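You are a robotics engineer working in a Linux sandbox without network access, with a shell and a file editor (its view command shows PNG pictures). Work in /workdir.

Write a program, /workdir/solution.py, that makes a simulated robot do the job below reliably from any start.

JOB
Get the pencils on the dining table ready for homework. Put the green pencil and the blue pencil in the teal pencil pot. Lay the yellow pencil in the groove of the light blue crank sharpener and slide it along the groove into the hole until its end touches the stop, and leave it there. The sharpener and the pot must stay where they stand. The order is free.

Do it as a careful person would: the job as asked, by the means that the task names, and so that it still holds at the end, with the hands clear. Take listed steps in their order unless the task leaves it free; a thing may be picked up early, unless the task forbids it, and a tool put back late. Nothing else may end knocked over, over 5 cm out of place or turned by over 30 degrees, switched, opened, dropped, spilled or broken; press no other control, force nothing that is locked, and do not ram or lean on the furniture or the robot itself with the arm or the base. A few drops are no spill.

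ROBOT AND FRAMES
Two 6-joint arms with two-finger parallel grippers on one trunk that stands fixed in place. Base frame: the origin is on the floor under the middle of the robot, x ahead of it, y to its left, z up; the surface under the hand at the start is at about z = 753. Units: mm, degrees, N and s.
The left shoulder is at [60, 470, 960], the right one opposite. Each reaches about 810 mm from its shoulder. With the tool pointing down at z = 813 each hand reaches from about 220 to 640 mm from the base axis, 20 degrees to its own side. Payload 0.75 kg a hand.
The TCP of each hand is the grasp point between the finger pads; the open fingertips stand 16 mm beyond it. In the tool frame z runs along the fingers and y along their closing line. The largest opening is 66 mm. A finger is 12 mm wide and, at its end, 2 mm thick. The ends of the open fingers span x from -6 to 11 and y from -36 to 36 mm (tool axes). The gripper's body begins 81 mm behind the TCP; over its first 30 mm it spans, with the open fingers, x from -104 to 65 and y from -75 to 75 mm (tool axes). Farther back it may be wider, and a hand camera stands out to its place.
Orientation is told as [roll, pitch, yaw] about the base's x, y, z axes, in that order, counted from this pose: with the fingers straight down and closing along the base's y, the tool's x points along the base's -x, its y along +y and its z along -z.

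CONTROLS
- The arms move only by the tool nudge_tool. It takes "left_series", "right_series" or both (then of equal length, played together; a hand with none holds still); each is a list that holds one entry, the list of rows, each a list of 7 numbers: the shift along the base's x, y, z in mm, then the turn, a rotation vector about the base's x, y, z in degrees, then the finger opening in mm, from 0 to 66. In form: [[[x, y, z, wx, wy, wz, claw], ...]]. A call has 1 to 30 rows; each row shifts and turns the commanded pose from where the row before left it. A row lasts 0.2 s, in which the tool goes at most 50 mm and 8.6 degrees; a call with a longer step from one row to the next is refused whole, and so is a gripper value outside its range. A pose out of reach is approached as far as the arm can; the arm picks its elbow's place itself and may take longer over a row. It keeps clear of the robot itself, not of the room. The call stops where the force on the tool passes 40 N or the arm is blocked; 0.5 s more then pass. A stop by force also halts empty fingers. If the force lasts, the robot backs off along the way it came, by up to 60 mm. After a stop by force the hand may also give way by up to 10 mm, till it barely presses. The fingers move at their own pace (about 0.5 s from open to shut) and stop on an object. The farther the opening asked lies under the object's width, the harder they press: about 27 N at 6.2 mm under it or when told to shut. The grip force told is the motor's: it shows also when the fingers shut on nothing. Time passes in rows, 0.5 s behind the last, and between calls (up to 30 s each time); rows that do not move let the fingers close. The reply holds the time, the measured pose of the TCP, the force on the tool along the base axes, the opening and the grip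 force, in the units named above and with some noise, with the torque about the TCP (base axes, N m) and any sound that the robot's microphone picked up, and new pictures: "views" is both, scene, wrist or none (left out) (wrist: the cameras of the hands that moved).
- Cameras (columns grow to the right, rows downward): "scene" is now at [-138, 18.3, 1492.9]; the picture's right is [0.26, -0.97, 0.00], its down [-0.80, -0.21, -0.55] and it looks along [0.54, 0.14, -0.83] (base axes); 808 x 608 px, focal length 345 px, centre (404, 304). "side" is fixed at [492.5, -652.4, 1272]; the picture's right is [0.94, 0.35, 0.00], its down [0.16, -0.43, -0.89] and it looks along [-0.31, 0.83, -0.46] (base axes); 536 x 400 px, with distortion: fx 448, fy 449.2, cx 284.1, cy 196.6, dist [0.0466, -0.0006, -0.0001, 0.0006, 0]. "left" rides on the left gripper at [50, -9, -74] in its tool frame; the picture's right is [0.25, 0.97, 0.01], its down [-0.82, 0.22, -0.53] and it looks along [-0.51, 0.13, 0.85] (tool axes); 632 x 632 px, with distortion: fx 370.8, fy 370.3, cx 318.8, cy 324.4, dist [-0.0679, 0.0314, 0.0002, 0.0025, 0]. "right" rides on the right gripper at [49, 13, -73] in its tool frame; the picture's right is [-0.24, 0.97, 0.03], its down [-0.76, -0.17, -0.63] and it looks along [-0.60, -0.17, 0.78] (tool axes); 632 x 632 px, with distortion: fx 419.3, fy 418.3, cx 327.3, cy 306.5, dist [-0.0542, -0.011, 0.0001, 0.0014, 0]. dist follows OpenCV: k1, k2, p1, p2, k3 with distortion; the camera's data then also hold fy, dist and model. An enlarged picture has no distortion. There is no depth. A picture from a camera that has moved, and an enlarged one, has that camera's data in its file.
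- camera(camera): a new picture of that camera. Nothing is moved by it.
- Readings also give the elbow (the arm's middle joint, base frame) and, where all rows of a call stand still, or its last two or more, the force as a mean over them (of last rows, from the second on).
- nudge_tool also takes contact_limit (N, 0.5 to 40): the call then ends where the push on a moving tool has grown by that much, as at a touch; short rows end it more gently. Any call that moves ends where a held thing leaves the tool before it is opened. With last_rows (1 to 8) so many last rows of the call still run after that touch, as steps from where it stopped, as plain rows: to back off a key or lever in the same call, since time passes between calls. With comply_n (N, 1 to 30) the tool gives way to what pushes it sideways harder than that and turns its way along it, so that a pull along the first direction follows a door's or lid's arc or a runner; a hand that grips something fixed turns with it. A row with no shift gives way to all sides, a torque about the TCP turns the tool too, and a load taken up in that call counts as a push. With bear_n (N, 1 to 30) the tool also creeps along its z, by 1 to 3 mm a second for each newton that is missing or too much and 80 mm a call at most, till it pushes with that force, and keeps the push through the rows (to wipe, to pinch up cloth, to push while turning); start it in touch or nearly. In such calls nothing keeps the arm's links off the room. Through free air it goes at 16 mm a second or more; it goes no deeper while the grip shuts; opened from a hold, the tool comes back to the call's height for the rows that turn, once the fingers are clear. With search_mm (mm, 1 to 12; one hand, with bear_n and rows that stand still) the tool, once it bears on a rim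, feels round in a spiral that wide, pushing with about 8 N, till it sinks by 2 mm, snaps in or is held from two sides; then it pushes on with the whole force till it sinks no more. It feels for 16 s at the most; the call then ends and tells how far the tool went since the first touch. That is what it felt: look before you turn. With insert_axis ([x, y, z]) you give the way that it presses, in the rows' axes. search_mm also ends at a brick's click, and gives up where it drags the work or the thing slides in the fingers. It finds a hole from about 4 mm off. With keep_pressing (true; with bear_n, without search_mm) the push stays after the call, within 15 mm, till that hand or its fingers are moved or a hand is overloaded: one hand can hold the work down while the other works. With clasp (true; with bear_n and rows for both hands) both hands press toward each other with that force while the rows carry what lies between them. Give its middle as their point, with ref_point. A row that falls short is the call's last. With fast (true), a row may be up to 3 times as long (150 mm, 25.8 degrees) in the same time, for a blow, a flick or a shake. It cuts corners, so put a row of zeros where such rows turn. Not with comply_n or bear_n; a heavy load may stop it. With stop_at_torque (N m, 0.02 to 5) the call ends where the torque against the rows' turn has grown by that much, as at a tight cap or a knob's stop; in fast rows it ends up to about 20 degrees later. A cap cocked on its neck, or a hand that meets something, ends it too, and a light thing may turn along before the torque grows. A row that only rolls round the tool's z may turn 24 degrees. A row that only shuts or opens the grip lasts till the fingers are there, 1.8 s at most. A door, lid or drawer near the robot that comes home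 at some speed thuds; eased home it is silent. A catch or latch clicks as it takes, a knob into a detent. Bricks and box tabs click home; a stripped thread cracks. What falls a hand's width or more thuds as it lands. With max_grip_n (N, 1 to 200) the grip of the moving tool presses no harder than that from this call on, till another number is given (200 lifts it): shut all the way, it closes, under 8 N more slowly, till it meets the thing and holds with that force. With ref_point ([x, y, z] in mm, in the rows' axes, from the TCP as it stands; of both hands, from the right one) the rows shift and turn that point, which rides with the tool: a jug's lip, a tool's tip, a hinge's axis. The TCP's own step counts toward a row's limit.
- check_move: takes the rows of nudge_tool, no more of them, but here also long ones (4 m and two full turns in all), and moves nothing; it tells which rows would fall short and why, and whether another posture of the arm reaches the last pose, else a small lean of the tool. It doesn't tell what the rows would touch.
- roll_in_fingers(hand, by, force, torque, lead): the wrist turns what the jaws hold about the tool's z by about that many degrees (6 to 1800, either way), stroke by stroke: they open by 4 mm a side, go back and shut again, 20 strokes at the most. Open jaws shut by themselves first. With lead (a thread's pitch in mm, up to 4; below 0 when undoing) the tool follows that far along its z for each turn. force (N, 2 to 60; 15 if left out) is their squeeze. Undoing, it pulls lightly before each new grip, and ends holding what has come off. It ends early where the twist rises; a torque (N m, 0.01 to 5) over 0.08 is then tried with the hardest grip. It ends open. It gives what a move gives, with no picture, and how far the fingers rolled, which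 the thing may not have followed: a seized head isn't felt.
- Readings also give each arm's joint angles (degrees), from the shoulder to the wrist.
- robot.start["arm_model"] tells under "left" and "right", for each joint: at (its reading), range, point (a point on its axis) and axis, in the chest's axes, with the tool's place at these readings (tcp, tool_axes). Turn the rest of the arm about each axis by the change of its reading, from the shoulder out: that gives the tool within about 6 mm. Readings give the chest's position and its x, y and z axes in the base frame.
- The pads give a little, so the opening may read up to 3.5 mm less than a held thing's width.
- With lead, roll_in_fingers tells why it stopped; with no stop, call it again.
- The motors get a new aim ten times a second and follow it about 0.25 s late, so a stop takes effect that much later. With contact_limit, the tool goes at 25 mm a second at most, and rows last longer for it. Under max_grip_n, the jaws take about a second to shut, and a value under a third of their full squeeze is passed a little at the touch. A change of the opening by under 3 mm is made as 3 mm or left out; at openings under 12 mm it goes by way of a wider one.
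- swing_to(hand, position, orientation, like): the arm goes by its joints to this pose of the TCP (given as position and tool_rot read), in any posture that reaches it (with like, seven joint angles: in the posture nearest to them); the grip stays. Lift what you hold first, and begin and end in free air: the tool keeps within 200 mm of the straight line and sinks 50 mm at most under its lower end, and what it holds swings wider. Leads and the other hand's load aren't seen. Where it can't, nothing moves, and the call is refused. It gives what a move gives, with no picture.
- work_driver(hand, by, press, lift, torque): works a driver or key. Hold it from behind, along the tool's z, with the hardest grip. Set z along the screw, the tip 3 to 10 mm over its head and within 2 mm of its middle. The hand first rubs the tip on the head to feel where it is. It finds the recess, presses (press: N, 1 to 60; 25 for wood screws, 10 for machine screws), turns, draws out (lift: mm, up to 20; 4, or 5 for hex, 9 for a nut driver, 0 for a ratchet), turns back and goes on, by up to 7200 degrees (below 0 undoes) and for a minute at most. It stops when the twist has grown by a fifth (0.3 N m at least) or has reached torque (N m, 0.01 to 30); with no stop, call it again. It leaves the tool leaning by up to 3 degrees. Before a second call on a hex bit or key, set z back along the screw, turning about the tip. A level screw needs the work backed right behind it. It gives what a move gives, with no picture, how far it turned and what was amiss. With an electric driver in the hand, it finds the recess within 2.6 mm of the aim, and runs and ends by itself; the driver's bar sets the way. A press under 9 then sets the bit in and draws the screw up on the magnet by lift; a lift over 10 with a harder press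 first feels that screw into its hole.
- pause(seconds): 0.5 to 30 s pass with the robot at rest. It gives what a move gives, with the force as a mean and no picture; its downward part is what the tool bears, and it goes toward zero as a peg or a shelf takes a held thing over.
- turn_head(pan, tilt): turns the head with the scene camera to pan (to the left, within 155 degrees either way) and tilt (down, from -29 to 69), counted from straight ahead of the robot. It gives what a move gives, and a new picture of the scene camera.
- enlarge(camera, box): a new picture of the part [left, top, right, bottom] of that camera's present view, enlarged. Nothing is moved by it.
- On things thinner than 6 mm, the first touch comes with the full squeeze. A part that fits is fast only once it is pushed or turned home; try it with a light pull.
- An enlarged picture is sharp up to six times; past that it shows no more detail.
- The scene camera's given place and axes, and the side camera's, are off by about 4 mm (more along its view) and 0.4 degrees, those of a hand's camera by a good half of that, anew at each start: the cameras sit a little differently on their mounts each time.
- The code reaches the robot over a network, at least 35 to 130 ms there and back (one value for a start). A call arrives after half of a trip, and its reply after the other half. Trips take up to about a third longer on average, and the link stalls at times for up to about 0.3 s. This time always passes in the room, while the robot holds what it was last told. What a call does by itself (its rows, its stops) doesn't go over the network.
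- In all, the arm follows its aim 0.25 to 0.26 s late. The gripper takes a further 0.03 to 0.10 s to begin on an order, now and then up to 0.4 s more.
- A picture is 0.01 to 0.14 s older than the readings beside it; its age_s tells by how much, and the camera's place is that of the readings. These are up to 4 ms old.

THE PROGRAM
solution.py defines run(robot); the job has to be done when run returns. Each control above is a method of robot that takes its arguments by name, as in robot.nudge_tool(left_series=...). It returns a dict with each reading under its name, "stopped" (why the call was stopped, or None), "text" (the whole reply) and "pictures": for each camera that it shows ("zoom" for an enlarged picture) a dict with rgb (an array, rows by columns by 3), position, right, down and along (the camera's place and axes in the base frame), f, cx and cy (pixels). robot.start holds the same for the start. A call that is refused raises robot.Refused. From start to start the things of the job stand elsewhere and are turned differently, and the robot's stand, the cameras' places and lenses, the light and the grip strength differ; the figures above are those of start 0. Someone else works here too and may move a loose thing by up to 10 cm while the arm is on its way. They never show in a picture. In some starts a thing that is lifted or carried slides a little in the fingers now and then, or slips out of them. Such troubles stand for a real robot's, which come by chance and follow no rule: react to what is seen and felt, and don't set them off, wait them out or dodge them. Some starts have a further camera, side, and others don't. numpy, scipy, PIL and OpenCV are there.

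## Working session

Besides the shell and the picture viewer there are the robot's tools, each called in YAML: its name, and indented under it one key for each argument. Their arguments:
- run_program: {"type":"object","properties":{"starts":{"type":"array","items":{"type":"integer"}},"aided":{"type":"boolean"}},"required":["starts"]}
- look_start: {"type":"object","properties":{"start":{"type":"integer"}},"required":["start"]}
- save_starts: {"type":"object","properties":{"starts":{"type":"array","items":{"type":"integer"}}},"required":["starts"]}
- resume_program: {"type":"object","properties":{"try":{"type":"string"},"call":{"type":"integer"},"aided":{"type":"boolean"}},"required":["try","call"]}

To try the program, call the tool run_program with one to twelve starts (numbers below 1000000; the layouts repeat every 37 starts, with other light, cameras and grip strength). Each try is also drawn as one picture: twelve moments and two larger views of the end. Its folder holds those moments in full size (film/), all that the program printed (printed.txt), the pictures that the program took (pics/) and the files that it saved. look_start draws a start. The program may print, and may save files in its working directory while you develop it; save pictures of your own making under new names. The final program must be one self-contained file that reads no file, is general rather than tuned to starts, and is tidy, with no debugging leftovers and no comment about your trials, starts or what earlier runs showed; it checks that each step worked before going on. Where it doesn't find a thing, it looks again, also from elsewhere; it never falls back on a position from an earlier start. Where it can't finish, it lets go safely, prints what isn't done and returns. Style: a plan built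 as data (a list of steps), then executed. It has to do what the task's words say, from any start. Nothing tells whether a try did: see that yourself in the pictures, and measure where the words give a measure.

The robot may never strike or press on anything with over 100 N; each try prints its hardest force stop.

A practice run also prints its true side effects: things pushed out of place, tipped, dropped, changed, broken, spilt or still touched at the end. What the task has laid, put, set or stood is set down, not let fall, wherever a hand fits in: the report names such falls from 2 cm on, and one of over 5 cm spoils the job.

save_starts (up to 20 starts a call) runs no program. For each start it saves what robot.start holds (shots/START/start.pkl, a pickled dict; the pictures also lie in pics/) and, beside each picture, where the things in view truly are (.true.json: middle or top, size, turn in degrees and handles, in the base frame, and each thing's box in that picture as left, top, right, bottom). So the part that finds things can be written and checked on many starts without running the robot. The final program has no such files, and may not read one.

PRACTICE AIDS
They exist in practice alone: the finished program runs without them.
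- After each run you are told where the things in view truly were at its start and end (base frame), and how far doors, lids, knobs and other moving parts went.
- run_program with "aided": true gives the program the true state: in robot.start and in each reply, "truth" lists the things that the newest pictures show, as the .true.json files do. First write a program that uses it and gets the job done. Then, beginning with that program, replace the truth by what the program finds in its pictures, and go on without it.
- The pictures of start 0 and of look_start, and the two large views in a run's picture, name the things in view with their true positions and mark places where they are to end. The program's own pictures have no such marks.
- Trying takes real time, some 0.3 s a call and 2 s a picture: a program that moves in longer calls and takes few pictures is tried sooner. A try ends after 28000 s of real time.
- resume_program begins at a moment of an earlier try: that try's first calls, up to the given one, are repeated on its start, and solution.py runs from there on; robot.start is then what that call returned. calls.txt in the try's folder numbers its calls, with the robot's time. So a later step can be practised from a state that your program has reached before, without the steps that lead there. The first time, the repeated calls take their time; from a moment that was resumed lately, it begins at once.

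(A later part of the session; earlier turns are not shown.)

```bash
cd /workdir && cat src/c_*.py src/d_*.py
```

```text
# ---------------------------------------------------------------------------- colours and shapes

def brightness(rgb):
    return np.maximum(np.maximum(rgb[..., 0], rgb[..., 1]), rgb[..., 2])


def coolness(rgb):
    """Above zero for the pot and the sharpener, below for the wooden table."""
    return (np.minimum(rgb[..., 1], rgb[..., 2]) - rgb[..., 0]) / (brightness(rgb) + 20)


def is_robot(rgb):
    """Dark grey, or tinged by the table that it mirrors."""
    light = brightness(rgb)
    return (light < 125) & (np.ptp(rgb, axis=-1) < np.minimum(0.45 * light + 4, 40)) & (coolness(rgb) < 0.13)


def greenness(rgb):
    return (rgb[..., 1] - np.maximum(rgb[..., 0], rgb[..., 2])) / (brightness(rgb) + 15)


def blueness(rgb):
    return (rgb[..., 2] - np.maximum(rgb[..., 0], rgb[..., 1])) / (brightness(rgb) + 15)


def yellowness(rgb):
    red, green, blue = rgb[..., 0], rgb[..., 1], rgb[..., 2]
    return 1.5 * (2 * np.minimum(red, green) - np.maximum(red, green) - blue) / (brightness(rgb) + 15)


# Points on a shape's visible edges: the edge's direction, its outer side, and whether more of
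# the same shape lies behind it.
Outline = namedtuple("Outline", "points along outward inner")


class Solid:
    """A blue-green thing that stands on the table."""

    @staticmethod
    def edge_strength(inside, outside, slope, inner, on_robot):
        within, beyond = coolness(inside), coolness(outside)
        on_table = (within > np.clip(beyond + 0.2, -0.15, -0.03)) & (beyond < -0.1) & ~on_robot
        on_itself = (within > -0.03) & (beyond > -0.03) & ~on_robot
        change = unit(outside - inside)
        return np.where(inner[:, None], on_itself * np.abs(slope.mean(-1)), on_table * dot(slope, change))


class Sharpener(Solid):
    """Origin under the middle of the base plate, x along the groove toward the hole."""

    MOUTH, FACE, STOP = -82.5, 12.8, 27.8
    FLOOR, RAIL, HALF_GROOVE = 50.0, 59.2, 7.15
    BOXES = [((MOUTH, -40, 2.5), (82.5, 40, 7.35), 1.55),          # low corner, high corner, rounding
             ((MOUTH, HALF_GROOVE, FLOOR), (FACE, 11.85, RAIL), 0),
             ((MOUTH, -11.85, FLOOR), (FACE, -HALF_GROOVE, RAIL), 0),
             ((FACE, -35.85, 7.35), (32.5, 35.85, 100), 0),
             ((32.5, -35.85, 7.35), (82.4, 35.85, 100), 3.2)]
    PEDESTAL = ((MOUTH, -11.85, 7.35), (FACE, 11.85, FLOOR), 0)
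    CRANK = ((82, -45, 15), (145, 45, 110), 0)
    MIDDLE = np.array([10.0, 0, 45])
    YAWS = np.arange(0, 360, 10.0)
    FREE = np.array([1, 1, 0, 0, 0, 1])
    TOLERANCE = 0.15

    def __init__(self):
        self.parts = [*self.BOXES, self.PEDESTAL]
        self.hulls = [box_corners(low, high) for low, high, _ in self.parts]
        edges = []
        for index, (low, high, rounding) in enumerate(self.BOXES):
            middle, half = np.add(low, high) / 2, np.subtract(high, low) / 2 - rounding
            for axis, first, second in itertools.product(range(3), (-1, 1), (-1, 1)):
                along, a, b = np.roll(np.eye(3), -axis, 0) * [[1], [first], [second]]
                if half[axis] > 2 and (index == 0 or (a + b)[2] >= 0):
                    edges += [(middle + half * (a + b + share * along), along, a, b, rounding)
                              for share in np.linspace(-1, 1, int(half[axis] / 1.5) + 3)[1:-1]]
        self.edges = [np.array(column) for column in zip(*edges)]

    def _entry(self, eye, points):
        """How far beyond each point the line of sight first meets the sharpener."""
        ray, entry = unit(points - eye) + 1e-12, np.full(len(points), np.inf)
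        for low, high, rounding in self.parts:
            inset = 0.3 * rounding + 0.05
            a, b = (np.add(low, inset) - eye) / ray, (np.subtract(high, inset) - eye) / ray
            near, far = np.minimum(a, b).max(1), np.maximum(a, b).min(1)
            entry = np.where(near < far, np.minimum(entry, near), entry)
        return entry - norm(points - eye)

    def outline(self, eye):
        points, along, a, b, rounding = self.edges
        sight = eye - points
        faces = (dot(sight, a) > rounding).astype(int) + (dot(sight, b) > rounding)
        outward = unit(np.cross(sight, along))
        outward *= np.where(dot(outward, a + b) < 0, -1, 1)[:, None]
        points = points + rounding[:, None] * outward
        keep = ((faces == 1) | ((faces == 2) & (rounding == 0))) & (self._entry(eye, points) > -1)
        keep &= (self._entry(eye, points + 0.7 * outward) > -5) & (self._entry(eye, points - 0.7 * outward) > -7)
        inner = np.isfinite(self._entry(eye, points + 1.5 * outward))
        return Outline(points[keep], along[keep], outward[keep], inner[keep])

    def distance(self, points):
        return np.min([box_distance(points, low, high) for low, high, _ in [*self.parts, self.CRANK]], 0)


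class Pot(Solid):
    """A tapered cup; origin under its middle."""

    HEIGHT, RIM, FOOT, WALL, FLOOR = 95.0, 36.7, 27.7, 2.4, 4.0
    MIDDLE = np.array([0, 0, 50.0])
    YAWS = [0.0]
    FREE = np.array([1, 1, 0, 0, 0, 0])
    TOLERANCE = 0.5

    def __init__(self):
        self.around = heading(np.arange(0, 360, 5.0))
        self.hulls = [np.vstack([self._wall(self.around, 0), self._wall(self.around, self.HEIGHT)])]

    def radius(self, height):
        return self.FOOT + (self.RIM - self.FOOT) * np.clip(height / self.HEIGHT, 0, 1)

    def _wall(self, direction, height):
        return self.radius(height) * direction + height * UP

    def outline(self, eye):
        apex_to_eye = self.FOOT + (self.RIM - self.FOOT) * eye[2] / self.HEIGHT
        front = self.around @ eye > apex_to_eye
        back, near = self.around[~front], self.around[front]
        pieces = [(self._wall(back, self.HEIGHT), np.cross(UP, back), back, False),
                  (self._wall(near, 0), np.cross(UP, near), near - UP, False),
                  (self._wall(near, self.HEIGHT) - self.WALL * near, np.cross(UP, near), -near, True)]
        if front.any():
            heights = np.linspace(8, self.HEIGHT - 8, 18)[:, None]
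            for side in (-1, 1):
                out = heading(yaw_of(eye) + side * np.degrees(np.arccos(apex_to_eye / norm(eye[:2]))))
                up = unit(self._wall(out, self.HEIGHT) - self._wall(out, 0))
                pieces.append((self._wall(out, heights), up + 0 * heights, out + 0 * heights, False))
        return Outline(*(np.vstack([piece[i] for piece in pieces]) for i in range(3)),
                       np.concatenate([np.full(len(piece[0]), piece[3]) for piece in pieces]))

    def distance(self, points):
        """From the wall, on either side of it."""
        aside = np.abs(norm(points[..., :2]) - self.radius(points[..., 2]) + self.WALL / 2)
        return np.hypot(aside, np.maximum(points[..., 2] - self.HEIGHT, 0)) - self.WALL / 2


class Pencil:
    """Origin in the middle of the flat tail, x toward the point.  Each end's frame faces the other end."""

    RADIUS, LIES_AT = 3.9, 3.45
    FREE = np.array([1, 1, 0.002, 0, 0.002, 1])

    def __init__(self, paint, painted, length):
        self.paint, self.painted, self.length = paint, painted, length
        self.MIDDLE = AHEAD * length / 2
        self.ends = {"tail": Pose(), "point": Pose(AHEAD * length, rot(UP * 180))}

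    def axis(self, count=2):
        return np.linspace([0, 0, 0], [self.length, 0, 0], count)

    def distance(self, points):
        return segment_distance(points, *self.axis()) - self.RADIUS


class Fingers:
    """The hand in its tool frame, at one opening."""

    TIP, FRONT, BACK = 17.5, 8.2, -1.6
    END = np.array([(FRONT + BACK) / 2, 0, TIP])
    TOLERANCE = 0.15
    EDGES = [((14.84, 16.7, -15), (8.22, 1.69, 18.51), (1, 1, 1), 12),      # from, to, outer side, points
             ((8.22, 0.39, 18.51), (-1.61, 0.12, 17.85), (0, -1, 0), 6),
             ((-1.61, 0.12, 17.85), (-13.4, 3.36, -15), (0, -1, 0), 12)]
    SECTIONS = [(TIP, BACK, FRONT, 1.5), (9, -5, 10, 6), (-2, -9, 12, 11), (-15, -14, 15, 17),
                (-30, -20, 22, 24), (-45, -27, 30, 28), (-66, -27, 27, 28)]  # z, x from, x to, thickness
    BODY = [((-30, -76, -105), (30, 76, -79)), ((-108, -27, -135), (-55, 27, -80)),
            ((38, -28, -88), (68, 28, -62)), ((-35, -40, -230), (35, 40, -110))]
    CORNERS = np.vstack([box_corners(*box) for box in [((-24, -36, -66), (26, 36, -30)), *BODY]])

    def __init__(self, opening):
        self.half = LEFT * opening / 2
        finger = self.half + [(x, y, z) for z, back, front, thick in subdivided(self.SECTIONS, 2)
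                              for x in np.linspace(back, front, int((front - back) / 12) + 2) for y in (0, thick)]
        self.hulls = [finger, finger * [1, -1, 1]]

    def outline(self, eye):
        rows = [((point + self.half) * mirror, unit(np.subtract(b, a)) * mirror, np.multiply(out, mirror), False)
                for mirror in ([1, -1, 1], [1, 1, 1]) for a, b, out, count in self.EDGES
                for point in np.linspace(a, b, count + 2)[1:-1]]
        return Outline(*(np.array(column) for column in zip(*rows)))

    @staticmethod
    def edge_strength(inside, outside, slope, inner, on_robot):
        return ((brightness(inside) < 100) & (brightness(outside) > brightness(inside) + 40)) * slope.mean(-1)

    def points(self):
        """Points all over the hand, for keeping it clear of things."""
        parts = list(self.hulls)
        for low, high in self.BODY:
            block = np.stack(grid(*(np.linspace(a, b, int((b - a) / 26) + 2) for a, b in zip(low, high))), -1)
            parts.append(block[box_distance(block, low, high) > -1])
        return np.vstack(parts)


POT, SHARPENER = Pot(), Sharpener()
PENCILS = {"green": Pencil(greenness, 114.2, 130.0), "blue": Pencil(blueness, 114.2, 130.0),
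           "yellow": Pencil(yellowness, 95.0, 104.0)}
SOLIDS = {"sharpener": SHARPENER, "pot": POT}
SHAPES = {**SOLIDS, **PENCILS}
TITLES = {name: name + " pencil" * (name in PENCILS) for name in SHAPES}
# ---------------------------------------------------------------------------- pictures

def widened(mask, size=15):
    return cv2.dilate(mask, np.ones((size, size))) > 0


def opened(mask, size):
    """The parts of a mask that are at least so thick."""
    return cv2.morphologyEx(mask.astype(np.uint8), cv2.MORPH_OPEN, np.ones((size, size)))


class Picture:
    """A picture with its lens.  Points and rays are in the camera's own frame."""

    def __init__(self, data):
        axes = np.transpose([data["right"], data["down"], data["along"]])
        self.given = Pose(data["position"], rot(rotvec(axes)))
        self.focal = np.array([data["f"], data.get("fy", data["f"])])
        self.centre = np.array([data["cx"], data["cy"]]) - 0.5
        self.dist = np.array(data.get("dist", np.zeros(5)), float)
        self.rgb = cv2.GaussianBlur(np.asarray(data["rgb"], np.float32), (0, 0), 0.8)
        self.size = np.array(self.rgb.shape[1::-1])
        self.robot = opened(is_robot(self.rgb), 11)

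    def pixel(self, points):
        x, y = np.moveaxis(points[..., :2] / np.maximum(points[..., 2:], 1e-3), -1, 0)
        k1, k2, p1, p2, k3 = self.dist
        r = x * x + y * y
        near = r < 2.5
        r = np.minimum(r, 2.5)
        gain = 1 + r * (k1 + r * (k2 + r * k3))
        return self.centre + self.focal * np.stack([x * gain + near * (2 * p1 * x * y + p2 * (r + 2 * x * x)),
                                                    y * gain + near * (2 * p2 * x * y + p1 * (r + 2 * y * y))], -1)

    def ray(self, pixels):
        flat = (np.asarray(pixels, float) - self.centre) / self.focal
        flat = cv2.undistortPoints(flat.reshape(-1, 1, 2), np.eye(3), self.dist).reshape(flat.shape)
        return np.concatenate([flat, np.ones_like(flat[..., :1])], -1)

    def sample(self, pixels, image=None):
        pixels = np.clip(pixels, -1e4, 1e4).astype(np.float32)
        return cv2.remap(self.rgb if image is None else image, pixels[..., 0], pixels[..., 1], cv2.INTER_LINEAR)

    def shows(self, pixels, margin=4):
        return ((pixels > margin) & (pixels < self.size - 1 - margin)).all(-1)

    def silhouette(self, shape, seen, shrink=1, pad=0):
        mask = np.zeros(self.size[::-1] // shrink + 2 * pad, np.uint8)
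        for hull in shape.hulls:
            points = seen.out(hull)
            if points[:, 2].min() > 5:
                corners = np.clip((self.pixel(points) + 0.5) / shrink - 0.5 + pad, -1e4, 1e4)
                cv2.fillConvexPoly(mask, cv2.convexHull(corners.round().astype(np.int32)), 1)
        return mask


def best_overlaps(picture, shape, poses, taken, span=60):
    """The poses, best first, each turned so that its silhouette covers most blue-green."""
    shrink, pad = 4, span // 4
    small = cv2.resize(picture.rgb, tuple(picture.size // shrink), interpolation=cv2.INTER_AREA)
    evidence = (np.clip(coolness(small) * 8 - 0.5, -1, 1) * ~is_robot(small)).astype(np.float32)
    if taken is not None:
        evidence[picture.silhouette(*taken, shrink) > 0] = 0
    shifts = (pad - np.stack(np.meshgrid(*[np.arange(2 * pad + 1)] * 2), -1)).reshape(-1, 2) * shrink
    found = []
    for seen in poses:
        mask = picture.silhouette(shape, seen, shrink, pad).astype(np.float32)
        cover = cv2.matchTemplate(mask, evidence, cv2.TM_CCORR).ravel()
        cover -= 0.03 * mask.sum() * (norm(shifts) / span) ** 2
        if cover.max() > 20:
            middle = np.clip(picture.pixel(seen.out(shape.MIDDLE)), 0, picture.size)
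            a, b = unit(picture.ray([middle, middle + shifts[cover.argmax()]]))
            found.append((cover.max(), Pose(R=rot(np.degrees(np.cross(a, b)))) @ seen))
    return [seen for _, seen in sorted(found, key=lambda pair: -pair[0])]


class EdgeMatch:
    """A shape's edges as found in a picture, and the pose that they give it in the camera."""

    def __init__(self, picture, shape, seen, spans, stiffness):
        self.picture, self.shape, self.seen, self.good = picture, shape, seen, False
        for span in spans:
            open_to_view = self._search(span)
            if len(self.points) < 25:
                return
            fit = least_squares(lambda z: np.r_[self._misses(self.seen.nudged(z)), z * span * stiffness],
                                np.zeros(6), loss="soft_l1" if span > 10 else "cauchy", f_scale=span / 5,
                                max_nfev=12)
            self.seen = self.seen.nudged(fit.x)
        per_mm = picture.focal[0] / norm(self.seen.out(self.points))
        close = np.abs(self._misses(self.seen)) < 0.8 + 0.2 * per_mm
        self.good = close.sum() >= max(25, 0.5 * open_to_view)
        self.points, self.pixels, self.normals = self.points[close], self.pixels[close], self.normals[close]
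        self.noise = (0.25 + shape.TOLERANCE * per_mm[close]) * np.sqrt(close.sum() / 12)

    def _search(self, span):
        """Look across each visible edge for the picture's edge; give how many were open to view."""
        picture, seen = self.picture, self.seen
        outline = self.shape.outline(seen.inverse().p)
        keep = picture.shows(picture.pixel(seen.out(outline.points)), 8) & ~(outline.inner & (span > 4))
        points, along, outward, inner = (column[keep] for column in outline)
        self.points = points
        if not keep.any():
            return 0
        pixels = picture.pixel(seen.out(points))
        tangent = unit(picture.pixel(seen.out(points + along)) - pixels)
        normal = tangent[:, ::-1] * [1, -1]
        normal *= np.sign(dot(picture.pixel(seen.out(points + outward)) - pixels, normal))[:, None]
        steps = np.arange(-span - 3, span + 3.1, 0.5)
        line = pixels[:, None] + normal[:, None] * steps[:, None]
        colours = sum(picture.sample(line + tangent[:, None] * aside) for aside in (-2, 0, 2)) / 3
        inside, outside, steps = colours[:, :-12], colours[:, 12:], steps[7:-7]
        robot = picture.sample(line, picture.robot) > 0
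        robot = robot[:, :-12] | robot[:, 12:]
        strength = self.shape.edge_strength(inside, outside, colours[:, 7:-5] - colours[:, 5:-7], inner, robot)
        before, here, after = strength[:, :-2], strength[:, 1:-1], strength[:, 2:]
        peak = (here >= before) & (here > after) & (here > 1.5) & (np.minimum(before, after) > 0)
        score = peak * np.sqrt(np.abs(here)) * np.exp(-(steps / span) ** 2)
        found = np.flatnonzero(peak.any(1))
        at = found, score.argmax(1)[found]
        offset = steps[at[1]] + 0.25 * (before[at] - after[at]) / (before[at] - 2 * here[at] + after[at])
        self.points, self.normals = points[found], normal[found]
        self.pixels = pixels[found] + self.normals * offset[:, None]
        middle = len(steps) // 2
        return (peak.any(1) | (~robot[:, middle] & (inner | (coolness(outside[:, middle]) < 0)))).sum()

    def _misses(self, seen, scale=1.0):
        return dot(self.picture.pixel(seen.out(self.points * scale)) - self.pixels, self.normals)

    def misfit(self, seen, scale):
        return self._misses(seen, scale) / self.noise

    def standing(self, camera):
        """The shape's pose on the plane z = 0, given the camera's pose over that plane."""
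        pose, middle = camera @ self.seen, self.shape.MIDDLE
        turn = rot(UP * yaw_of(pose.R[:, 0]))
        return Pose(on_level(camera, self.seen.out(middle), middle[2]) - turn @ middle, turn)


def best_match(picture, shape, guesses):
    """The good match that finds most of a solid's edges; a guess is a pose and its error in pixels."""
    matches = [EdgeMatch(picture, shape, seen, [span for span in (20, 13, 7, 4, 3) if span <= error],
                         np.repeat([0.03, 0.3], 3)) for seen, error in guesses]
    return max((match for match in matches if match.good), key=lambda match: len(match.points), default=None)


def on_level(camera, rays, height):
    rays = rays @ camera.R.T
    return camera.p + rays * ((height - camera.p[2]) / np.minimum(rays[..., 2], -1e-3))[..., None]


def straight_line(x, y, tolerance):
    """Slope and offset of the line that most points lie near, and which points do."""
    picks = np.unique(np.linspace(0, len(x) - 1, 14).astype(int))
    i, j = np.array(list(itertools.combinations(picks, 2))).T
    slopes = (y[j] - y[i]) / (x[j] - x[i])
    misses = np.abs(y - y[i, None] - slopes[:, None] * (x - x[i, None]))
    near = misses[np.minimum(misses, tolerance).sum(1).argmin()] < tolerance
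    return np.polyfit(x[near], y[near], 1), near


class Streak:
    """A straight streak of a pencil's paint in a picture.

    sides holds the rays to both its edges at two stations, ends the rays to both its ends.
    For each end, open tells whether it is in plain view and wood how much it looks like a point.
    The masks mark what may hide a side or an end.
    """

    def __init__(self, picture, shape, blob, side_mask, end_mask):
        self.picture, self.shape, self.good = picture, shape, False
        rays = picture.ray(np.argwhere(blob)[:, ::-1])
        middle, pixel = rays.mean(0), 1 / picture.focal[0]
        along, across = np.linalg.svd(rays - middle, full_matrices=False)[2][:2]
        extent = (rays - middle) @ along / pixel
        half = np.abs((rays - middle) @ across).max() / pixel + 1
        if np.ptp(extent) < 3 * half:
            return

        def ray(s, t):
            return middle + pixel * (np.multiply.outer(s, along) + np.multiply.outer(t, across))

        def at(s, t):
            return picture.pixel(ray(*np.broadcast_arrays(np.atleast_2d(s), t)))

        def in_view(pixels, mask):
            return (picture.shows(pixels, 1) & (picture.sample(pixels, mask.astype(np.uint8)) == 0))[0]

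        s, t = np.arange(extent.min() - 4, extent.max() + 4, 0.5), np.arange(-half - 5, half + 5, 0.2)
        strip = at(s[:, None], t)
        colours = picture.sample(strip)
        paint, blob = shape.paint(colours), blob.astype(np.float32)
        within = picture.sample(strip, cv2.erode(blob, np.ones((3, 3)))) > 0.4
        around = picture.sample(strip, cv2.dilate(blob, np.ones((5, 5)))) > 0.5
        painted = around & (paint > (np.percentile(paint[within], 15) + max(np.median(paint[~around]), -0.1)) / 2)
        richest = (paint * around).max(1)
        used = painted.any(1) & (richest > 0.55 * np.median(richest))
        if used.sum() < 30:
            return
        s, painted, tolerance = s[used], painted[used], 0.6 + 0.03 * half
        lines, clean = [], np.ones(len(s), bool)
        contrast = norm(np.gradient(cv2.blur(colours, (5, 9)), axis=1))[used]
        facet = 0.35 * (t[1] - t[0]) * painted.sum(1, keepdims=True)
        for edge, out in ((t[painted.argmax(1)], -1), (t[::-1][painted[:, ::-1].argmax(1)], 1)):
            past = (t - edge[:, None]) * out           # a glossy outer facet may not look painted
            edge = t[(contrast * np.select([past < -1.5, past < 2, past < facet], [0, 1, 0.45])).argmax(1)]
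            free = in_view(at(s, edge + 3 * out), side_mask)
            if free.sum() < 20:
                return
            line, _ = straight_line(s[free], edge[free], tolerance)
            lines.append(line)
            clean &= free & (np.abs(edge - np.polyval(line, s)) < tolerance)
        centre, width = (lines[0] + lines[1]) / 2, lines[1] - lines[0]
        if clean.sum() / 2 < max(10, 1.5 * np.polyval(width, s.mean())):
            return
        stations = np.percentile(s[clean], [8, 92])
        self.sides = unit(np.array([ray(stations, np.polyval(line, stations)) for line in lines]))
        ends = s[[0, -1]] + [-0.5, 0.5]
        self.ends, self.open, self.wood = unit(ray(ends, np.polyval(centre, ends))), [], []
        for end, way in zip(ends, (-1, 1)):
            wide = abs(np.polyval(width, end))
            past = end + way * (1.5 + wide * np.array([0.15, 0.3, 0.45]))
            aside = np.polyval(centre, past) + np.array([[-wide - 2], [0], [wide + 2]])
            left, beyond, right = picture.sample(at(past, aside))[..., 1].mean(1)
            self.open.append(in_view(at(past, aside[1]), end_mask).all())
            self.wood.append(beyond / (max(left, right) + 1) - 1.1)
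        self.open, self.wood, self.good = np.array(self.open), np.array(self.wood), True

    def lying(self, camera):
        """Both ends, and the thickness, if it lies on the plane z = 0 under the camera."""
        far = norm(on_level(camera, self.sides.mean(0), Pencil.LIES_AT) - camera.p)
        return on_level(camera, self.ends, Pencil.LIES_AT), np.mean(far * norm(self.sides[0] - self.sides[1]))

    def pointing(self):
        """Above zero if the point is at the second end, below if at the first."""
        return np.diff(np.clip(self.wood, -0.1, 1.0) * self.open)[0]

    def standing(self, camera):
        order = [0, 1] if self.pointing() > 0 else [1, 0]
        (tail, head), weights = self.lying(camera)[0][order], self.open[order] + 1e-3
        direction = unit(head - tail)
        return pose_along(np.average([tail, head - self.shape.painted * direction], 0, weights), direction)

    def misfit(self, seen, scale):
        direction, pixel = seen.R[:, 0], 1 / self.picture.focal[0]
        aside = dot(unit(np.cross(self.sides, direction)), seen.p)
        rays = np.vstack([unit(self.sides.mean(0)), self.ends])
        slant = rays @ direction
        steep = np.maximum(1 - slant ** 2, 1e-3)
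        far = (rays @ seen.p - slant * (direction @ seen.p)) / steep
        place, blur = far * slant - direction @ seen.p, np.abs(far) * pixel
        width = np.abs(aside[0] - aside[1])
        misfit = [*aside.mean(0) / (0.15 + 0.35 * blur[:2]),
                  (width.mean() - 2 * Pencil.RADIUS) / (0.6 + blur[:2].mean()),
                  (width[0] - width[1]) / (0.1 + 0.5 * blur[:2].mean())]
        overhang = 0.9 * Pencil.RADIUS * slant / np.sqrt(steep)
        for i in np.flatnonzero(self.open) + 2:
            is_tail = place[i] < place[5 - i]
            expected = -abs(overhang[i]) if is_tail else self.shape.painted * scale + overhang[i]
            if is_tail or self.wood[i - 2] > 0.4:
                misfit.append((place[i] - expected) * np.sqrt(steep[i]) / ((0.3 if is_tail else 0.8) + 0.7 * blur[i]))
        return np.array(misfit)


def paint_mask(picture, shape, solids):
    """Where a pencil's paint shows; over the solids it has to stand out from their own colour."""
    paint = shape.paint(picture.rgb)
    cool, wood = coolness(picture.rgb) > 0.1, coolness(picture.rgb) < -0.25
    least = np.full(paint.shape, max(0.2, np.median(np.r_[paint[wood], -1]) + 0.3), np.float32)
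    for solid in solids:
        if (cool & (solid > 0)).sum() > 50:
            near = widened(solid)
            least[near] = np.maximum(least[near], np.median(paint[cool & (solid > 0)]) + 0.16)
    return opened(paint > least, 3)


def find_streaks(picture, shape, solids, *masks):
    _, labels, stats, _ = cv2.connectedComponentsWithStats(paint_mask(picture, shape, solids))
    areas = stats[1:, cv2.CC_STAT_AREA]
    streaks = [Streak(picture, shape, labels == i + 1, *masks) for i in np.argsort(-areas)[:6] if areas[i] > 50]
    return [streak for streak in streaks if streak.good]
```

```bash
cd /workdir && cat src/e_*.py
```

```text
# ---------------------------------------------------------------------------- the estimate

WORK_LOW, WORK_HIGH = np.array([190.0, -400.0]), np.array([720.0, 460.0])
ROUGH_TABLE_HEIGHT = 750.0

# What a thing rides on ("table", "sharpener", "pot" or a hand), a pose in that frame near
# which it is estimated, and how far along the thing's x that pose lies from its origin.
Seat = namedtuple("Seat", "on near pivot")
Sighting = namedtuple("Sighting", "name match")


def in_work_area(points):
    return bool(((points[..., :2] > WORK_LOW) & (points[..., :2] < WORK_HIGH)).all())


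class World:
    """A Kalman filter over the table's height, the things' poses and sizes, and the robot's errors."""

    LOCAL_ERROR = np.array([0.5] * 3 + [0.15] * 3)
    ARM_ERROR = [0.7, 0.8, 0.8, 2, 3, 3] + [6] * 3 + [0.4] * 3 + [1.5] * 3      # joints, base, tool
    SETTLING_IN_FINGERS, SLIDE_IN_FINGERS = [1, 0.5, 1, 0, 1.5, 2], [8, 0.3, 2, 0, 20, 2]
    PLAUSIBLE, IF_MOVED, IF_FALSE = 30.0, 20.0, 40.0

    def __init__(self, arms):
        self.arms, self.seats, self.corner = arms, {}, None
        spreads = {"table": [15], ("mount", "scene"): [4, 4, 6, 0.4, 0.4, 0.4]}
        for side in SIDES:
            spreads.update({("arm", side): self.ARM_ERROR, ("local", side): self.LOCAL_ERROR,
                            ("mount", side): [1.8, 1.8, 2.6, 0.2, 0.2, 0.2]})
        spreads.update({name: [0] * 6 + [0.012] for name in SHAPES})
        ends = np.cumsum([len(spread) for spread in spreads.values()])
        self.slots = {key: np.arange(end - len(spread), end) for (key, spread), end in zip(spreads.items(), ends)}
        self.x, self.P = np.zeros(ends[-1]), np.diag(np.concatenate(list(spreads.values())) ** 2)
        self.looked_from = {side: arm.reading for side, arm in arms.items()}
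        self.votes = dict.fromkeys(PENCILS, 0.0)

    # Poses under a state x, the present estimate by default.

    def _part(self, key, x):
        return (self.x if x is None else x)[self.slots[key]]

    def _arm_error(self, side, x=None):
        error = self._part(("arm", side), x)
        return error[:6], error[6:12] + self._part(("local", side), x), error[12:]

    def tool(self, side, q, x=None):
        """Where the tool truly is when the joints read q."""
        joints, twist, offset = self._arm_error(side, x)
        pose = self.arms[side].kin.pose(q + joints)
        return Pose(pose.out(offset) + twist[:3], rot(twist[3:]) @ pose.R)

    def joints_for(self, side, tool):
        joints, twist, offset = self._arm_error(side)
        pose = Pose(tool.p - twist[:3], rot(-twist[3:]) @ tool.R) @ Pose(-offset)
        return self.arms[side].kin.joints(pose) - joints

    def seated(self, name, x=None):
        seat = self.seats[name]
        return seat.near.nudged(self._part(name, x)) @ Pose([-seat.pivot, 0, 0])

    def pose(self, name, x=None):
        if name == "table":
            return Pose(UP * (ROUGH_TABLE_HEIGHT + self._part("table", x)))
        if name in SIDES:
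            return self.tool(name, self.arms[name].q, x)
        return self.pose(self.seats[name].on, x) @ self.seated(name, x)

    def scale(self, name, x=None):
        return 1 + self._part(name, x)[6] if name in SHAPES else 1.0

    def camera(self, source, picture, x=None):
        given = picture.given.nudged(self._part(("mount", source), x))
        if source == "scene":
            return given
        return self.pose(source, x) @ self.arms[source].reading.inverse() @ given

    def rides_on(self, name):
        return self.seats[name].on if name in self.seats else None

    def doubt(self, name):
        return np.sqrt(np.diag(self.P)[self.slots[name][:3]].max())

    def groove_floor(self):
        return SHARPENER.FLOOR * self.scale("sharpener")

    def over_table(self, points):
        """How far inside the table's near and right edges the points are."""
        return self.corner.into(points)[..., :2].min(-1)

    # Changes.

    def seat(self, name, on, pose, spread, pivot=0.0):
        """Start a thing's estimate anew, from its pose in the frame that it rides on."""
        slots = self.slots[name][:6]
        self.seats = {**self.seats, name: Seat(on, pose @ Pose([pivot, 0, 0]), pivot)}
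        self.x, self.P = self.x.copy(), self.P.copy()
        self.x[slots], self.P[slots], self.P[:, slots] = 0, 0, 0
        self.loosen(name, spread)

    def hand_over(self, name, on, spread):
        self.seat(name, on, self.pose(on).inverse() @ self.pose(name), spread)

    def take(self, name, side):
        """The fingers have shut on a pencil, which centres it and lines it up between them."""
        pose = self.pose(side).inverse() @ self.pose(name)
        pivot = (Fingers.END - pose.p) @ pose.R[:, 0]
        direction, across = unit(pose.R[:, 0] * [1, 0, 1]), LEFT * np.sign(pose.R[1, 1])
        gripped = Pose(pose.out(AHEAD * pivot) * [1, 0, 1], np.stack([direction, across, np.cross(direction, across)], -1))
        self.seat(name, side, gripped @ Pose(-AHEAD * pivot), self.SETTLING_IN_FINGERS, pivot)

    def loosen(self, name, spread):
        slots = self.slots[name][:6]
        self.P = self.P.copy()
        self.P[slots, slots] += np.square(spread)

    def forget(self, name):
        self.seats = {key: seat for key, seat in self.seats.items() if key != name}

    def _fade_local_error(self, side):
        """The part of an arm's error that its model misses holds only near where it was seen."""
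        now, then = self.arms[side].reading, self.looked_from[side]
        away = np.hypot(norm(now.p - then.p) / 120, norm(rotvec(now.R @ then.R.T)) / 30)
        kept, slots = min(np.exp(-away ** 2 / 2), 0.97), self.slots["local", side]
        self.x[slots] *= kept
        self.P[slots] *= kept
        self.P[:, slots] *= kept
        self.P[slots, slots] += (1 - kept ** 2) * self.LOCAL_ERROR ** 2
        self.looked_from[side] = now

    def _weigh(self, source, picture, sightings, moved=()):
        """How badly the sightings fit, and the estimate that they would lead to."""
        kept = self.x, self.P, self.seats
        if not sightings:
            return 0.0, kept
        over_table = self.pose("table").inverse() @ self.camera(source, picture)
        for name, match in sightings:
            if name in moved and self.rides_on(name) in SIDES:
                self.loosen(name, self.SLIDE_IN_FINGERS)
            elif name in moved:
                self.seat(name, "table", match.standing(over_table), 30 * SHAPES[name].FREE)

        def misfit(x):
            eye = self.camera(source, picture, x).inverse()
            return np.concatenate([match.misfit(eye @ self.pose(name, x), self.scale(name, x))
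                                   for name, match in sightings])

        frames = {"table", source} | {s.name for s in sightings} | {self.rides_on(s.name) for s in sightings}
        slots = [i for key, slots in self.slots.items() if key in frames or key[1] in frames
                 for i in slots if self.P[i, i] > 0]
        x = self.x
        for _ in range(5):
            now = misfit(x)
            slope = np.zeros((len(now), len(x)))
            slope[:, slots] = np.transpose([(misfit(x + step) - now) / 1e-4 for step in 1e-4 * np.eye(len(x))[slots]])
            surprise = slope @ (x - self.x) - now
            P = np.linalg.solve(np.eye(len(x)) + self.P @ slope.T @ slope, self.P)
            change = P @ slope.T @ surprise
            x, last = self.x + change, x
            if np.abs(x - last).max() < 0.3:
                break
        result = surprise @ (surprise - slope @ change), (x, (P + P.T) / 2, self.seats)
        self.x, self.P, self.seats = kept
        return result

    def _absorb(self, source, picture, sightings, moved):
        """Take in the sightings; where they clash, a thing was moved or a sighting is false."""
        cost, estimate = self._weigh(source, picture, sightings, moved)
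        while cost > self.PLAUSIBLE:
            options = [(self.IF_FALSE, [s for s in sightings if s is not one], moved) for one in sightings]
            options += [(self.IF_MOVED + 10 * (name in SOLIDS), sightings, moved | {name})
                        for name, _ in sightings if name not in moved and self.rides_on(name) in ("table", *SIDES)]
            results = [self._weigh(source, picture, *option[1:]) for option in options]
            best = int(np.argmin([option[0] + result[0] for option, result in zip(options, results)]))
            if options[best][0] + results[best][0] > cost:
                break
            (_, sightings, moved), (cost, estimate) = options[best], results[best]
        self.x, self.P, self.seats = estimate
        return dict(sightings)

    # Looking.

    def _apparent(self, name, eye):
        """The pose in the camera at which the shape, at its listed size, looks like the thing."""
        seen = eye @ self.pose(name)
        return Pose(seen.p / self.scale(name), seen.R)

    def _match_solid(self, picture, camera, name, taken, search):
        shape = SOLIDS[name]
        if name in self.seats:
            expected = self._apparent(name, camera.inverse())
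            rough = [(seen, 13) for seen in [expected, *best_overlaps(picture, shape, [expected], taken)]]
            match = best_match(picture, shape, [(expected, 4), *rough])
            if match:
                return match
        if not search:
            return None
        camera = self.pose("table").inverse() @ camera
        cool = opened(coolness(picture.rgb) > 0.12, 15)
        if taken is not None:
            cool[widened(picture.silhouette(*taken))] = 0
        _, _, stats, middles = cv2.connectedComponentsWithStats(cool)
        for i in np.argsort(-stats[1:, cv2.CC_STAT_AREA])[:6] + 1:
            place = on_level(camera, picture.ray(middles[i]), shape.MIDDLE[2])
            if in_work_area(place):
                poses = [camera.inverse() @ Pose(place, rot(UP * yaw)) @ Pose(-shape.MIDDLE) for yaw in shape.YAWS]
                rough = [(seen, 20) for seen in best_overlaps(picture, shape, poses, taken)[:5]]
                match = best_match(picture, shape, rough)
                if match:
                    return match
        return None

    def _match_pencil(self, picture, camera, name, solids, fingers):
        shape, on, robot = PENCILS[name], self.rides_on(name), is_robot(picture.rgb)
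        behind = (coolness(picture.rgb) > 0.15) & (sum(widened(solid) for solid in solids) > 0)
        if on in (None, "table"):
            streaks = find_streaks(picture, shape, solids, (robot & fingers) | behind, robot | behind)
            return self._longest_lying(streaks, self.pose("table").inverse() @ camera)
        in_hand, seen = on in SIDES, camera.inverse() @ self.pose(name)
        rays = unit(seen.out(np.outer(np.arange(-40, shape.length + 40, 4), AHEAD)))
        blends_in = behind & (shape.paint is not yellowness)
        masks = ((robot & fingers) | blends_in) & in_hand, (robot | behind) & in_hand
        for streak in find_streaks(picture, shape, solids, *masks):
            if norm(rays[:, None] - streak.sides[0]).min(0).max() * norm(seen.p) < (35 if in_hand else 15):
                return streak
        return None

    @staticmethod
    def _longest_lying(streaks, camera):
        """The longest streak that would be as thick as a pencil if it lay on the table."""
        longest, best = 22.0, None
        for streak in streaks:
            ends, thickness = streak.lying(camera)
            length = norm(ends[1] - ends[0])
            if 4.5 < thickness < 11 and longest < length < 1.25 * streak.shape.painted and in_work_area(ends):
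                longest, best = length, streak
        return best

    def silhouettes(self, picture, camera):
        return [picture.silhouette(shape, self._apparent(name, camera.inverse()))
                for name, shape in SOLIDS.items() if name in self.seats]

    def see(self, source, picture, search=()):
        """Update the estimate from a picture, searching all of it for some things; give what it shows."""
        sightings, taken, solids, fingers = [], None, [], False
        if source in SIDES:
            self._fade_local_error(source)
        camera = self.camera(source, picture)
        if source in SIDES:
            shape, seen = Fingers(self.arms[source].width), camera.inverse() @ self.pose(source)
            fingers = widened(picture.silhouette(shape, seen), 41)
            match = EdgeMatch(picture, shape, seen, (35, 15, 6, 3), np.array([0.03] * 3 + [3] * 3))
            if match.good and self.arms[source].width > 45:
                sightings.append(Sighting(source, match))
        for name, shape in SOLIDS.items():
            if name in self.seats or name in search:
                match = self._match_solid(picture, camera, name, taken, name in search)
                if match:
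                    sightings.append(Sighting(name, match))
                if match or name in self.seats:
                    taken = shape, match.seen if match else self._apparent(name, camera.inverse())
                    solids.append(picture.silhouette(*taken))
        for name in PENCILS:
            if self.rides_on(name) != "pot" and (name in self.seats or name in search):
                streak = self._match_pencil(picture, camera, name, solids, fingers)
                if streak:
                    sightings.append(Sighting(name, streak))
        seats = self.seats
        matches = self._absorb(source, picture, sightings, set(SHAPES) - set(seats))
        for name in PENCILS:
            if name in matches and self.rides_on(name) == "table":
                self.votes[name] *= self.seats[name] is seats.get(name)
                self._vote_on_point(name, matches[name], camera)
        return matches

    def _vote_on_point(self, name, streak, camera):
        """Turn a pencil's estimate round when most of the evidence has its point at the other end."""
        direction = self.pose(name).R[:, 0] @ camera.R
        self.votes[name] += streak.pointing() * np.sign((streak.ends[1] - streak.ends[0]) @ direction)
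        if self.votes[name] < 0:
            self.votes[name] *= -1
            self.seat(name, "table", self.seated(name) @ Pose(AHEAD * PENCILS[name].painted, rot(UP * 180)),
                      5 * Pencil.FREE)

    def find_table_corner(self, picture):
        """The frame at the table's near right corner, with x away from the robot."""
        x, y = np.arange(200, 620, 2.0), np.arange(-420, 300, 2.0)
        plane = self.pose("table").out(np.stack(grid(x, y, [0]), -1))
        top = picture.sample(picture.pixel(self.camera("scene", picture).into(plane)).reshape(len(x), len(y), 2))
        usual = np.median(top[coolness(top) < -0.2], 0)
        wood = (norm(unit(top) - unit(usual)) < 0.14) & (top.sum(-1) > 0.6 * usual.sum())
        wood = opened(wood, 7) > 0
        columns = (y > -100) & wood.any(0)
        if columns.sum() < 50:
            raise Trouble("the table's near edge is not in view")
        (slope, offset), _ = straight_line(y[columns], x[wood.argmax(0)][columns], 4.0)
        edge = Pose([offset, 0, 0], rot(-UP * np.degrees(np.arctan(slope))))
        side = edge.into(np.stack([x, y[wood.argmax(1)], 0 * x], -1))[wood.any(1)]
        side = side[(side[:, 0] > 15) & (side[:, 0] < 150)]
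        if len(side) < 10:
            raise Trouble("the table's right edge is not in view")
        self.corner = edge @ Pose([0, np.median(side[:, 1]), 0])

    def find_in_groove(self, name, source, picture):
        """Seat a pencil that is not yet found in the groove, if the picture shows it there."""
        if name in self.seats:
            return
        along_groove = Pose([SHARPENER.MOUTH - 12, 0, self.groove_floor() + Pencil.LIES_AT])
        self.seat(name, "sharpener", along_groove, [25, 1.5, 0.2, 0, 0.2, 1.5], PENCILS[name].MIDDLE[0])
        camera = self.camera(source, picture)
        streak = self._match_pencil(picture, camera, name, self.silhouettes(picture, camera), False)
        fits = streak and self._absorb(source, picture, [Sighting(name, streak)], set())
        if not fits or abs(self.seated(name).out(PENCILS[name].MIDDLE)[1]) > 6:
            self.forget(name)

    def find_in_pot(self, name, source, picture):
        """Seat a pencil that is not yet found in the pot, if some way of leaning in it explains the picture."""
        if name in self.seats:
            return
        shape, pot, camera = PENCILS[name], self.pose("pot"), self.camera(source, picture)
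        lean, foot_turn, foot_out = grid(np.arange(0, 360, 3), np.arange(100, 261, 10), [0.3, 0.65, 1])
        feet = heading(lean + foot_turn) * (foot_out * (POT.FOOT - POT.WALL - 3))[:, None] + UP * (POT.FLOOR + 2)
        ways = unit(heading(lean) * (POT.RIM - POT.WALL - 4) + UP * POT.HEIGHT - feet)
        along = np.arange(4, shape.length, 3.0)
        points = feet[:, None] + ways[:, None] * along[:, None]
        seen, eye = camera.inverse() @ pot, pot.into(camera.p)
        mask = paint_mask(picture, shape, self.silhouettes(picture, camera)).astype(np.float32)
        mask = cv2.GaussianBlur(mask, (0, 0), 1.5 * picture.focal[0] / norm(seen.p))
        paint = picture.sample(picture.pixel(seen.out(points)), mask)
        at_rim = points + (eye - points) * (POT.HEIGHT - points[..., 2:]) / (eye[2] - points[..., 2:])
        shown = (points[..., 2] > POT.HEIGHT) | (norm(at_rim[..., :2]) < POT.RIM - POT.WALL)
        lit = shown & (points[..., 2] > POT.HEIGHT - 35) & (along < shape.painted - 3)
        hits, misses = (paint * shown).sum(1), ((paint < 0.3) & lit).sum(1)
        best = np.argmax(hits - 0.5 * misses)
        if hits[best] > 4 and misses[best] < 0.4 * lit[best].sum():
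            self.seat(name, "pot", pose_along(feet[best], ways[best]), np.zeros(6))
```

```bash
cd /workdir && cat src/f_*.py src/h_*.py
```

```text
# ---------------------------------------------------------------------------- grasps and paths

PLATFORM = (-300, -700, 0), (200, 700, 792)
KEPT_FROM_PLATFORM = (-300, -700, 0), (205, 700, 827)  # the robot won't take a hand in here
CHAIR = (200, -500, -300), (900, -15, 300)             # beside the table, from its near right corner
TIP_GAP, DETOUR = 0.2, 4.0

# Where a pencil is to go: frames of its held end on a thing, each with a cost; the holds (end,
# mm from it, cost) and finger pitches that suit; how far over its place the descent starts, the
# heights at which it may halt to line the pencil up, and how far aside the pencil may then be.
Goal = namedtuple("Goal", "on places costs holds pitches descent halts play")
# A way to pick a pencil up: grip is the tool's pose in the held end's frame, way points up from it.
Grasp = namedtuple("Grasp", "side end grip opening way cost")


def tool_axes(pitch, roll=0.0):
    """Fingers down across a level x, their tips pitched toward it."""
    return turned(AHEAD, roll) @ turned(-LEFT, pitch) @ np.diag([1.0, -1.0, -1.0])


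def grip_pose(along, pitch, roll, skew, opening):
    """The tool astride a lying pencil, with its lowest corner just over the table."""
    corner = (np.abs(np.sin(np.radians(pitch))) * (Fingers.FRONT - Fingers.BACK)
              + np.abs(np.sin(np.radians(roll))) * opening) / 2
    between_tips = np.multiply.outer(along, AHEAD) + np.multiply.outer(corner + TIP_GAP - Pencil.LIES_AT, UP)
    return Pose(between_tips, turned(UP, skew) @ tool_axes(pitch, roll)) @ Pose(-Fingers.END)


def room_cost(room):
    return np.where(room < 0, np.inf, 4 * np.maximum(1 - room / 8, 0) ** 2)


def cheapest(costs, further_cost):
    """The least total and its index; further_cost is asked only where it could matter."""
    best = np.inf, None
    for index in np.argsort(costs):
        if costs[index] >= best[0] - 0.2:
            break
        total = costs[index] + further_cost(index)
        if total < best[0]:
            best = total, index
    return best


class Planner:
    """Chooses grasps, places and paths that are in easy reach and clear of everything."""

    def __init__(self, world):
        self.world, self.failed_grasps = world, []

    def strain(self, side, tool):
        kin, q = self.world.arms[side].kin, self.world.joints_for(side, tool)
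        gap = box_distance(kin.pose(q).out(Fingers.CORNERS), *KEPT_FROM_PLATFORM).min(-1)
        return np.where(gap > 0, kin.strain(q), np.inf)

    def wariness(self, side, tools):
        """A cost for poses like those of grasps that have failed."""
        return sum(2 * np.exp(-(norm(tools.p - failed.p) / 30) ** 2 - (norm(rotvec(tools.R @ failed.R.T)) / 12) ** 2)
                   for hand, failed in self.failed_grasps if hand == side)

    def distance(self, points, apart_from):
        """From the points to the nearest thing other than the table top."""
        world = self.world
        found = [box_distance(points, *PLATFORM),
                 box_distance((world.pose("table") @ world.corner).into(points), *CHAIR)]
        found += [SHAPES[name].distance(world.pose(name).into(points) / world.scale(name))
                  for name in world.seats if name != apart_from]
        return np.min(found, 0)

    def room(self, tools, opening, name=None, held=None, over_table=False):
        """The room to spare round the hand at each pose, and round a pencil whose end's frame is held."""
        points = Fingers(opening).points()
        slack = np.minimum(1 + 0.06 * norm(points - Fingers.END), 10)
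        if held is not None:
            points = np.vstack([points, held.out(PENCILS[name].axis(20))])
            slack = np.r_[slack, np.full(20, Pencil.RADIUS - 1.5)]
        points = tools.out(points)
        distance = self.distance(points, name)
        if over_table:
            distance = np.minimum(distance, self.world.pose("table").into(points)[..., 2])
        return (distance - slack).min(-1)

    # Goals.

    def goal(self, name, place):
        return {"pot": self.pot_goal, "sharpener": self.groove_goal}[place](name)

    def pot_goal(self, name):
        turn, lean, ahead, aside = grid(np.arange(0, 360, 15), [9, 18], [4, 11], [-11, 0, 11])
        down = unit(heading(turn) * np.tan(np.radians(lean))[:, None] - UP)
        feet = heading(turn) * ahead[:, None] + heading(turn + 90) * aside[:, None] + UP * (POT.FLOOR + 6)
        return Goal("pot", pose_along(feet - down * PENCILS[name].length, down), (18 - lean) / 20,
                    holds=[("point", 23, 0), ("tail", 12, 1), ("tail", 22, 1.2)], pitches=[0, 12, 24, 34],
                    descent=110, halts=[102, 98, 95], play=6)

    def groove_goal(self, name):
        gaps = np.arange(9.0, 26, 3)
        along = (SHARPENER.FACE * self.world.scale("sharpener") - gaps
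                 - PENCILS[name].length * self.world.scale(name))
        tails = np.outer(along, AHEAD) + UP * (self.world.groove_floor() + Pencil.LIES_AT)
        return Goal("sharpener", pose_along(tails, AHEAD + 0 * tails), np.abs(gaps - 18) / 10,
                    holds=[("tail", 12, 0), ("tail", 8, 0.6), ("tail", 19, 0.6)], pitches=[-15, -5, 5, 15, 25, 35],
                    descent=32, halts=[17, 14, 12, 11, 11], play=1.6)

    def table_goal(self, name, next_goal):
        """Free places on the table, near the pencil, where it can be picked up for the next goal."""
        world, shape = self.world, PENCILS[name]
        x, y, yaw = grid(np.arange(260, 540, 25), np.arange(-240, 340, 25), np.arange(0, 360, 30))
        lying = pose_along(np.stack([x, y, 0 * x + Pencil.LIES_AT], -1), heading(yaw)) @ Pose(-AHEAD * shape.length / 2)
        points = (world.pose("table") @ lying).out(shape.axis(8))
        free = (world.over_table(points).min(-1) > 35) & (self.distance(points, name).min(-1) > 25)
        lying, points = lying[free], points[free]
        end, along, _ = next_goal.holds[0]
        grip = grip_pose(along, 15.0, 0.0, 0.0, LET_GO)
        tools = world.pose("table") @ lying @ shape.ends[end] @ grip
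        costs = np.min([self.strain(side, tools) + self.best_place(side, name, grip, next_goal)[0]
                        for side in SIDES], 0)
        costs += norm(points - world.pose(name).out(shape.axis(8))).mean(-1) / 60
        best = np.argsort(costs)[:400]
        costs = np.minimum(costs[best] + room_cost(self.room(tools[best], LET_GO, name) - 6), 100)
        holds = [(end, along, abs(along - 30) / 40) for end in shape.ends for along in (14, 30, 48)]
        return Goal("table", lying[best], costs, holds, pitches=[0, 18, 35], descent=32, halts=[15, 13, 11], play=3)

    # Choices.

    def best_place(self, side, name, grip, goal, end="tail"):
        """The cost and the frame of the best of a goal's places for a pencil held with this grip."""
        places = goal.places @ PENCILS[name].ends[end] if goal.on == "table" else goal.places
        tools = self.world.pose(goal.on) @ places @ grip
        costs = goal.costs + self.strain(side, tools) + 0.3 * self.strain(side, tools.shifted(UP * goal.descent))

        def crowding(index):
            way_down = tools[index].shifted(np.linspace(0 * UP, UP * goal.descent, 8))
            return room_cost(self.room(way_down, LET_GO, name, grip.inverse()).min())

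        cost, index = cheapest(costs, crowding)
        return cost, None if index is None else places[index]

    def best_grasp(self, name, goal, sides=SIDES):
        """The best way to pick a pencil up for a goal, or None."""
        world, shape, pencil = self.world, PENCILS[name], self.world.pose(name)
        from_pot = (pencil.out(shape.axis(14)) - world.pose("pot").p) * [1, 1, 0]
        from_pot = from_pot[norm(from_pot).argmin()]
        way = UP + 0.15 * unit(from_pot) * (norm(from_pot) < POT.RIM + 15)
        pitch, roll, skew, opening = grid(goal.pitches, [0, -10, 10], [0, -10, 10, -20, 20], [LET_GO, 14])
        plain = (np.abs(pitch - np.median(goal.pitches)) / 40 + np.abs(roll) / 4 + (skew / 10) ** 2
                 + (LET_GO - opening) / 8 + np.where((np.abs(skew) > 10) & (opening < LET_GO), np.inf, 0))
        options = list(itertools.product(sides, goal.holds))
        costs = []
        for side, (end, along, cost) in options:
            tools = pencil @ shape.ends[end] @ grip_pose(along, pitch, roll, skew, opening)
            costs.append(plain + cost + self.strain(side, tools) + self.wariness(side, tools))

        def grasp(index, cost=None):
            (side, (end, along, _)), i = options[index // len(pitch)], index % len(pitch)
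            return Grasp(side, end, grip_pose(along, pitch[i], roll[i], skew[i], opening[i]), opening[i], way, cost)

        @functools.lru_cache(maxsize=None)
        def placing(option, pitch, roll):
            side, (end, along, _) = options[option]
            grip = grip_pose(along, pitch, roll, 0.0, 0.0)
            return grip.inverse(), self.best_place(side, name, grip, goal, end)[0]

        def further_cost(index):
            end, grip, width = grasp(index)[1:4]
            held, cost = placing(index // len(pitch), pitch[index % len(pitch)], roll[index % len(pitch)])
            way_up = (pencil @ shape.ends[end] @ grip).shifted(np.outer([0, 20, 45], way))
            return cost + room_cost(self.room(way_up, width, name, held).min()) if cost < np.inf else cost

        cost, index = cheapest(np.concatenate(costs), further_cost)
        return None if index is None else grasp(index, cost)

    def next_move(self, name, place):
        """A goal and a grasp: for the place itself, or else for a spot on the way if that is far easier."""
        goal = self.goal(name, place)
        grasp = self.best_grasp(name, goal)
        if grasp is None or grasp.cost > DETOUR + 3:
            spot = self.table_goal(name, goal)
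            easier = self.best_grasp(name, spot)
            if easier and (grasp is None or easier.cost + DETOUR < grasp.cost):
                return spot, easier
        if grasp is None:
            raise Trouble(f"no hand can get at the {TITLES[name]}")
        return goal, grasp

    def line(self, side, start, shift):
        shares = np.linspace(0, 1, int(norm(shift) / 25) + 2)
        return [self.world.joints_for(side, start.shifted(share * shift)) for share in shares]

    def route(self, side, target, opening, name=None):
        """Joint waypoints to a tool pose: up, across at the lowest level with room, and down."""
        world, best = self.world, (-np.inf, None)
        start, held = world.pose(side), world.seated(name) if name else None
        for level in min(start.p[2], target.p[2]) + np.array([0, 25, 50, 80, 120, 160, 200, 250, 300]):
            waypoints = [*self.line(side, start, UP * max(level - start.p[2], 0)),
                         *self.line(side, target, UP * max(level - target.p[2], 0))[::-1]]
            path = np.vstack([np.linspace(a, b, int(np.abs((b - a) * [4, 4, 3, 2, 2, 1]).max() / 5) + 2)
                              for a, b in zip(waypoints, waypoints[1:])])
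            tools = world.tool(side, path)
            room = self.room(tools, opening, name, held, over_table=True)
            wanted = 22.0
            for end in (0, -1):
                away = norm((tools.p - tools.p[end])[:, :2]) + 2 * norm(rotvec(tools.R @ tools.R[end].T))
                wanted = np.minimum(wanted, min(room[end], 3) - 2 + 0.7 * away)
            spare = (room - wanted).min()
            if spare >= 0:
                return waypoints
            if room.min() > min(room[0], room[-1], 0) - 4:
                best = max(best, (spare, waypoints), key=lambda pair: pair[0])
        if best[1] is None:
            raise Trouble(f"the {side} hand has no clear way")
        return best[1]
# ---------------------------------------------------------------------------- the plan

Step = namedtuple("Step", "words pencil place action check after", defaults=[None])
TRIES = 8


def build_plan():
    lay = Step("lay the yellow pencil in the groove", "yellow", "sharpener", Worker.bring, Worker.is_in)
    return [
        Step("put the green pencil in the pot", "green", "pot", Worker.bring, Worker.is_in),
        Step("put the blue pencil in the pot", "blue", "pot", Worker.bring, Worker.is_in),
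        lay,
        Step("slide the yellow pencil to the stop", "yellow", "sharpener", Worker.slide_to_stop, Worker.is_at_stop,
             after=lay),
    ]


def attempt(worker, action, *arguments):
    """Run an action; tell what troubled it, if anything did."""
    try:
        action(worker, *arguments)
        return True
    except (Trouble, worker.robot.Refused) as trouble:
        print(f"  {trouble}")
        return False


def take_stock(worker, troubled):
    """Free the hands and look over the table."""
    for _ in range(TRIES):
        troubled = (troubled and not attempt(worker, Worker.let_go)) or not attempt(worker, Worker.survey)
        if not troubled:
            break
    return not troubled


def execute(worker, plan):
    """Work at the steps, the easiest first, until their checks hold; give those that are not done."""
    def done(step):
        return step is None or step.check(worker, step.pencil, step.place)

    tries, troubled = dict.fromkeys(plan, 0), False
    while take_stock(worker, troubled):
        due = [step for step in plan if done(step.after) and not done(step) and tries[step] < TRIES]
        if not due:
            break
        step = min(due, key=lambda step: worker.effort(step.pencil, step.place) + 3 * tries[step])
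        print(step.words)
        tries[step] += 1
        troubled = not attempt(worker, step.action, step.pencil, step.place)
    return [step for step in plan if not done(step)]


def run(robot):
    left_over = execute(Worker(robot), build_plan())
    print("Not done: " + "; ".join(step.words for step in left_over) if left_over else "All done.")
```

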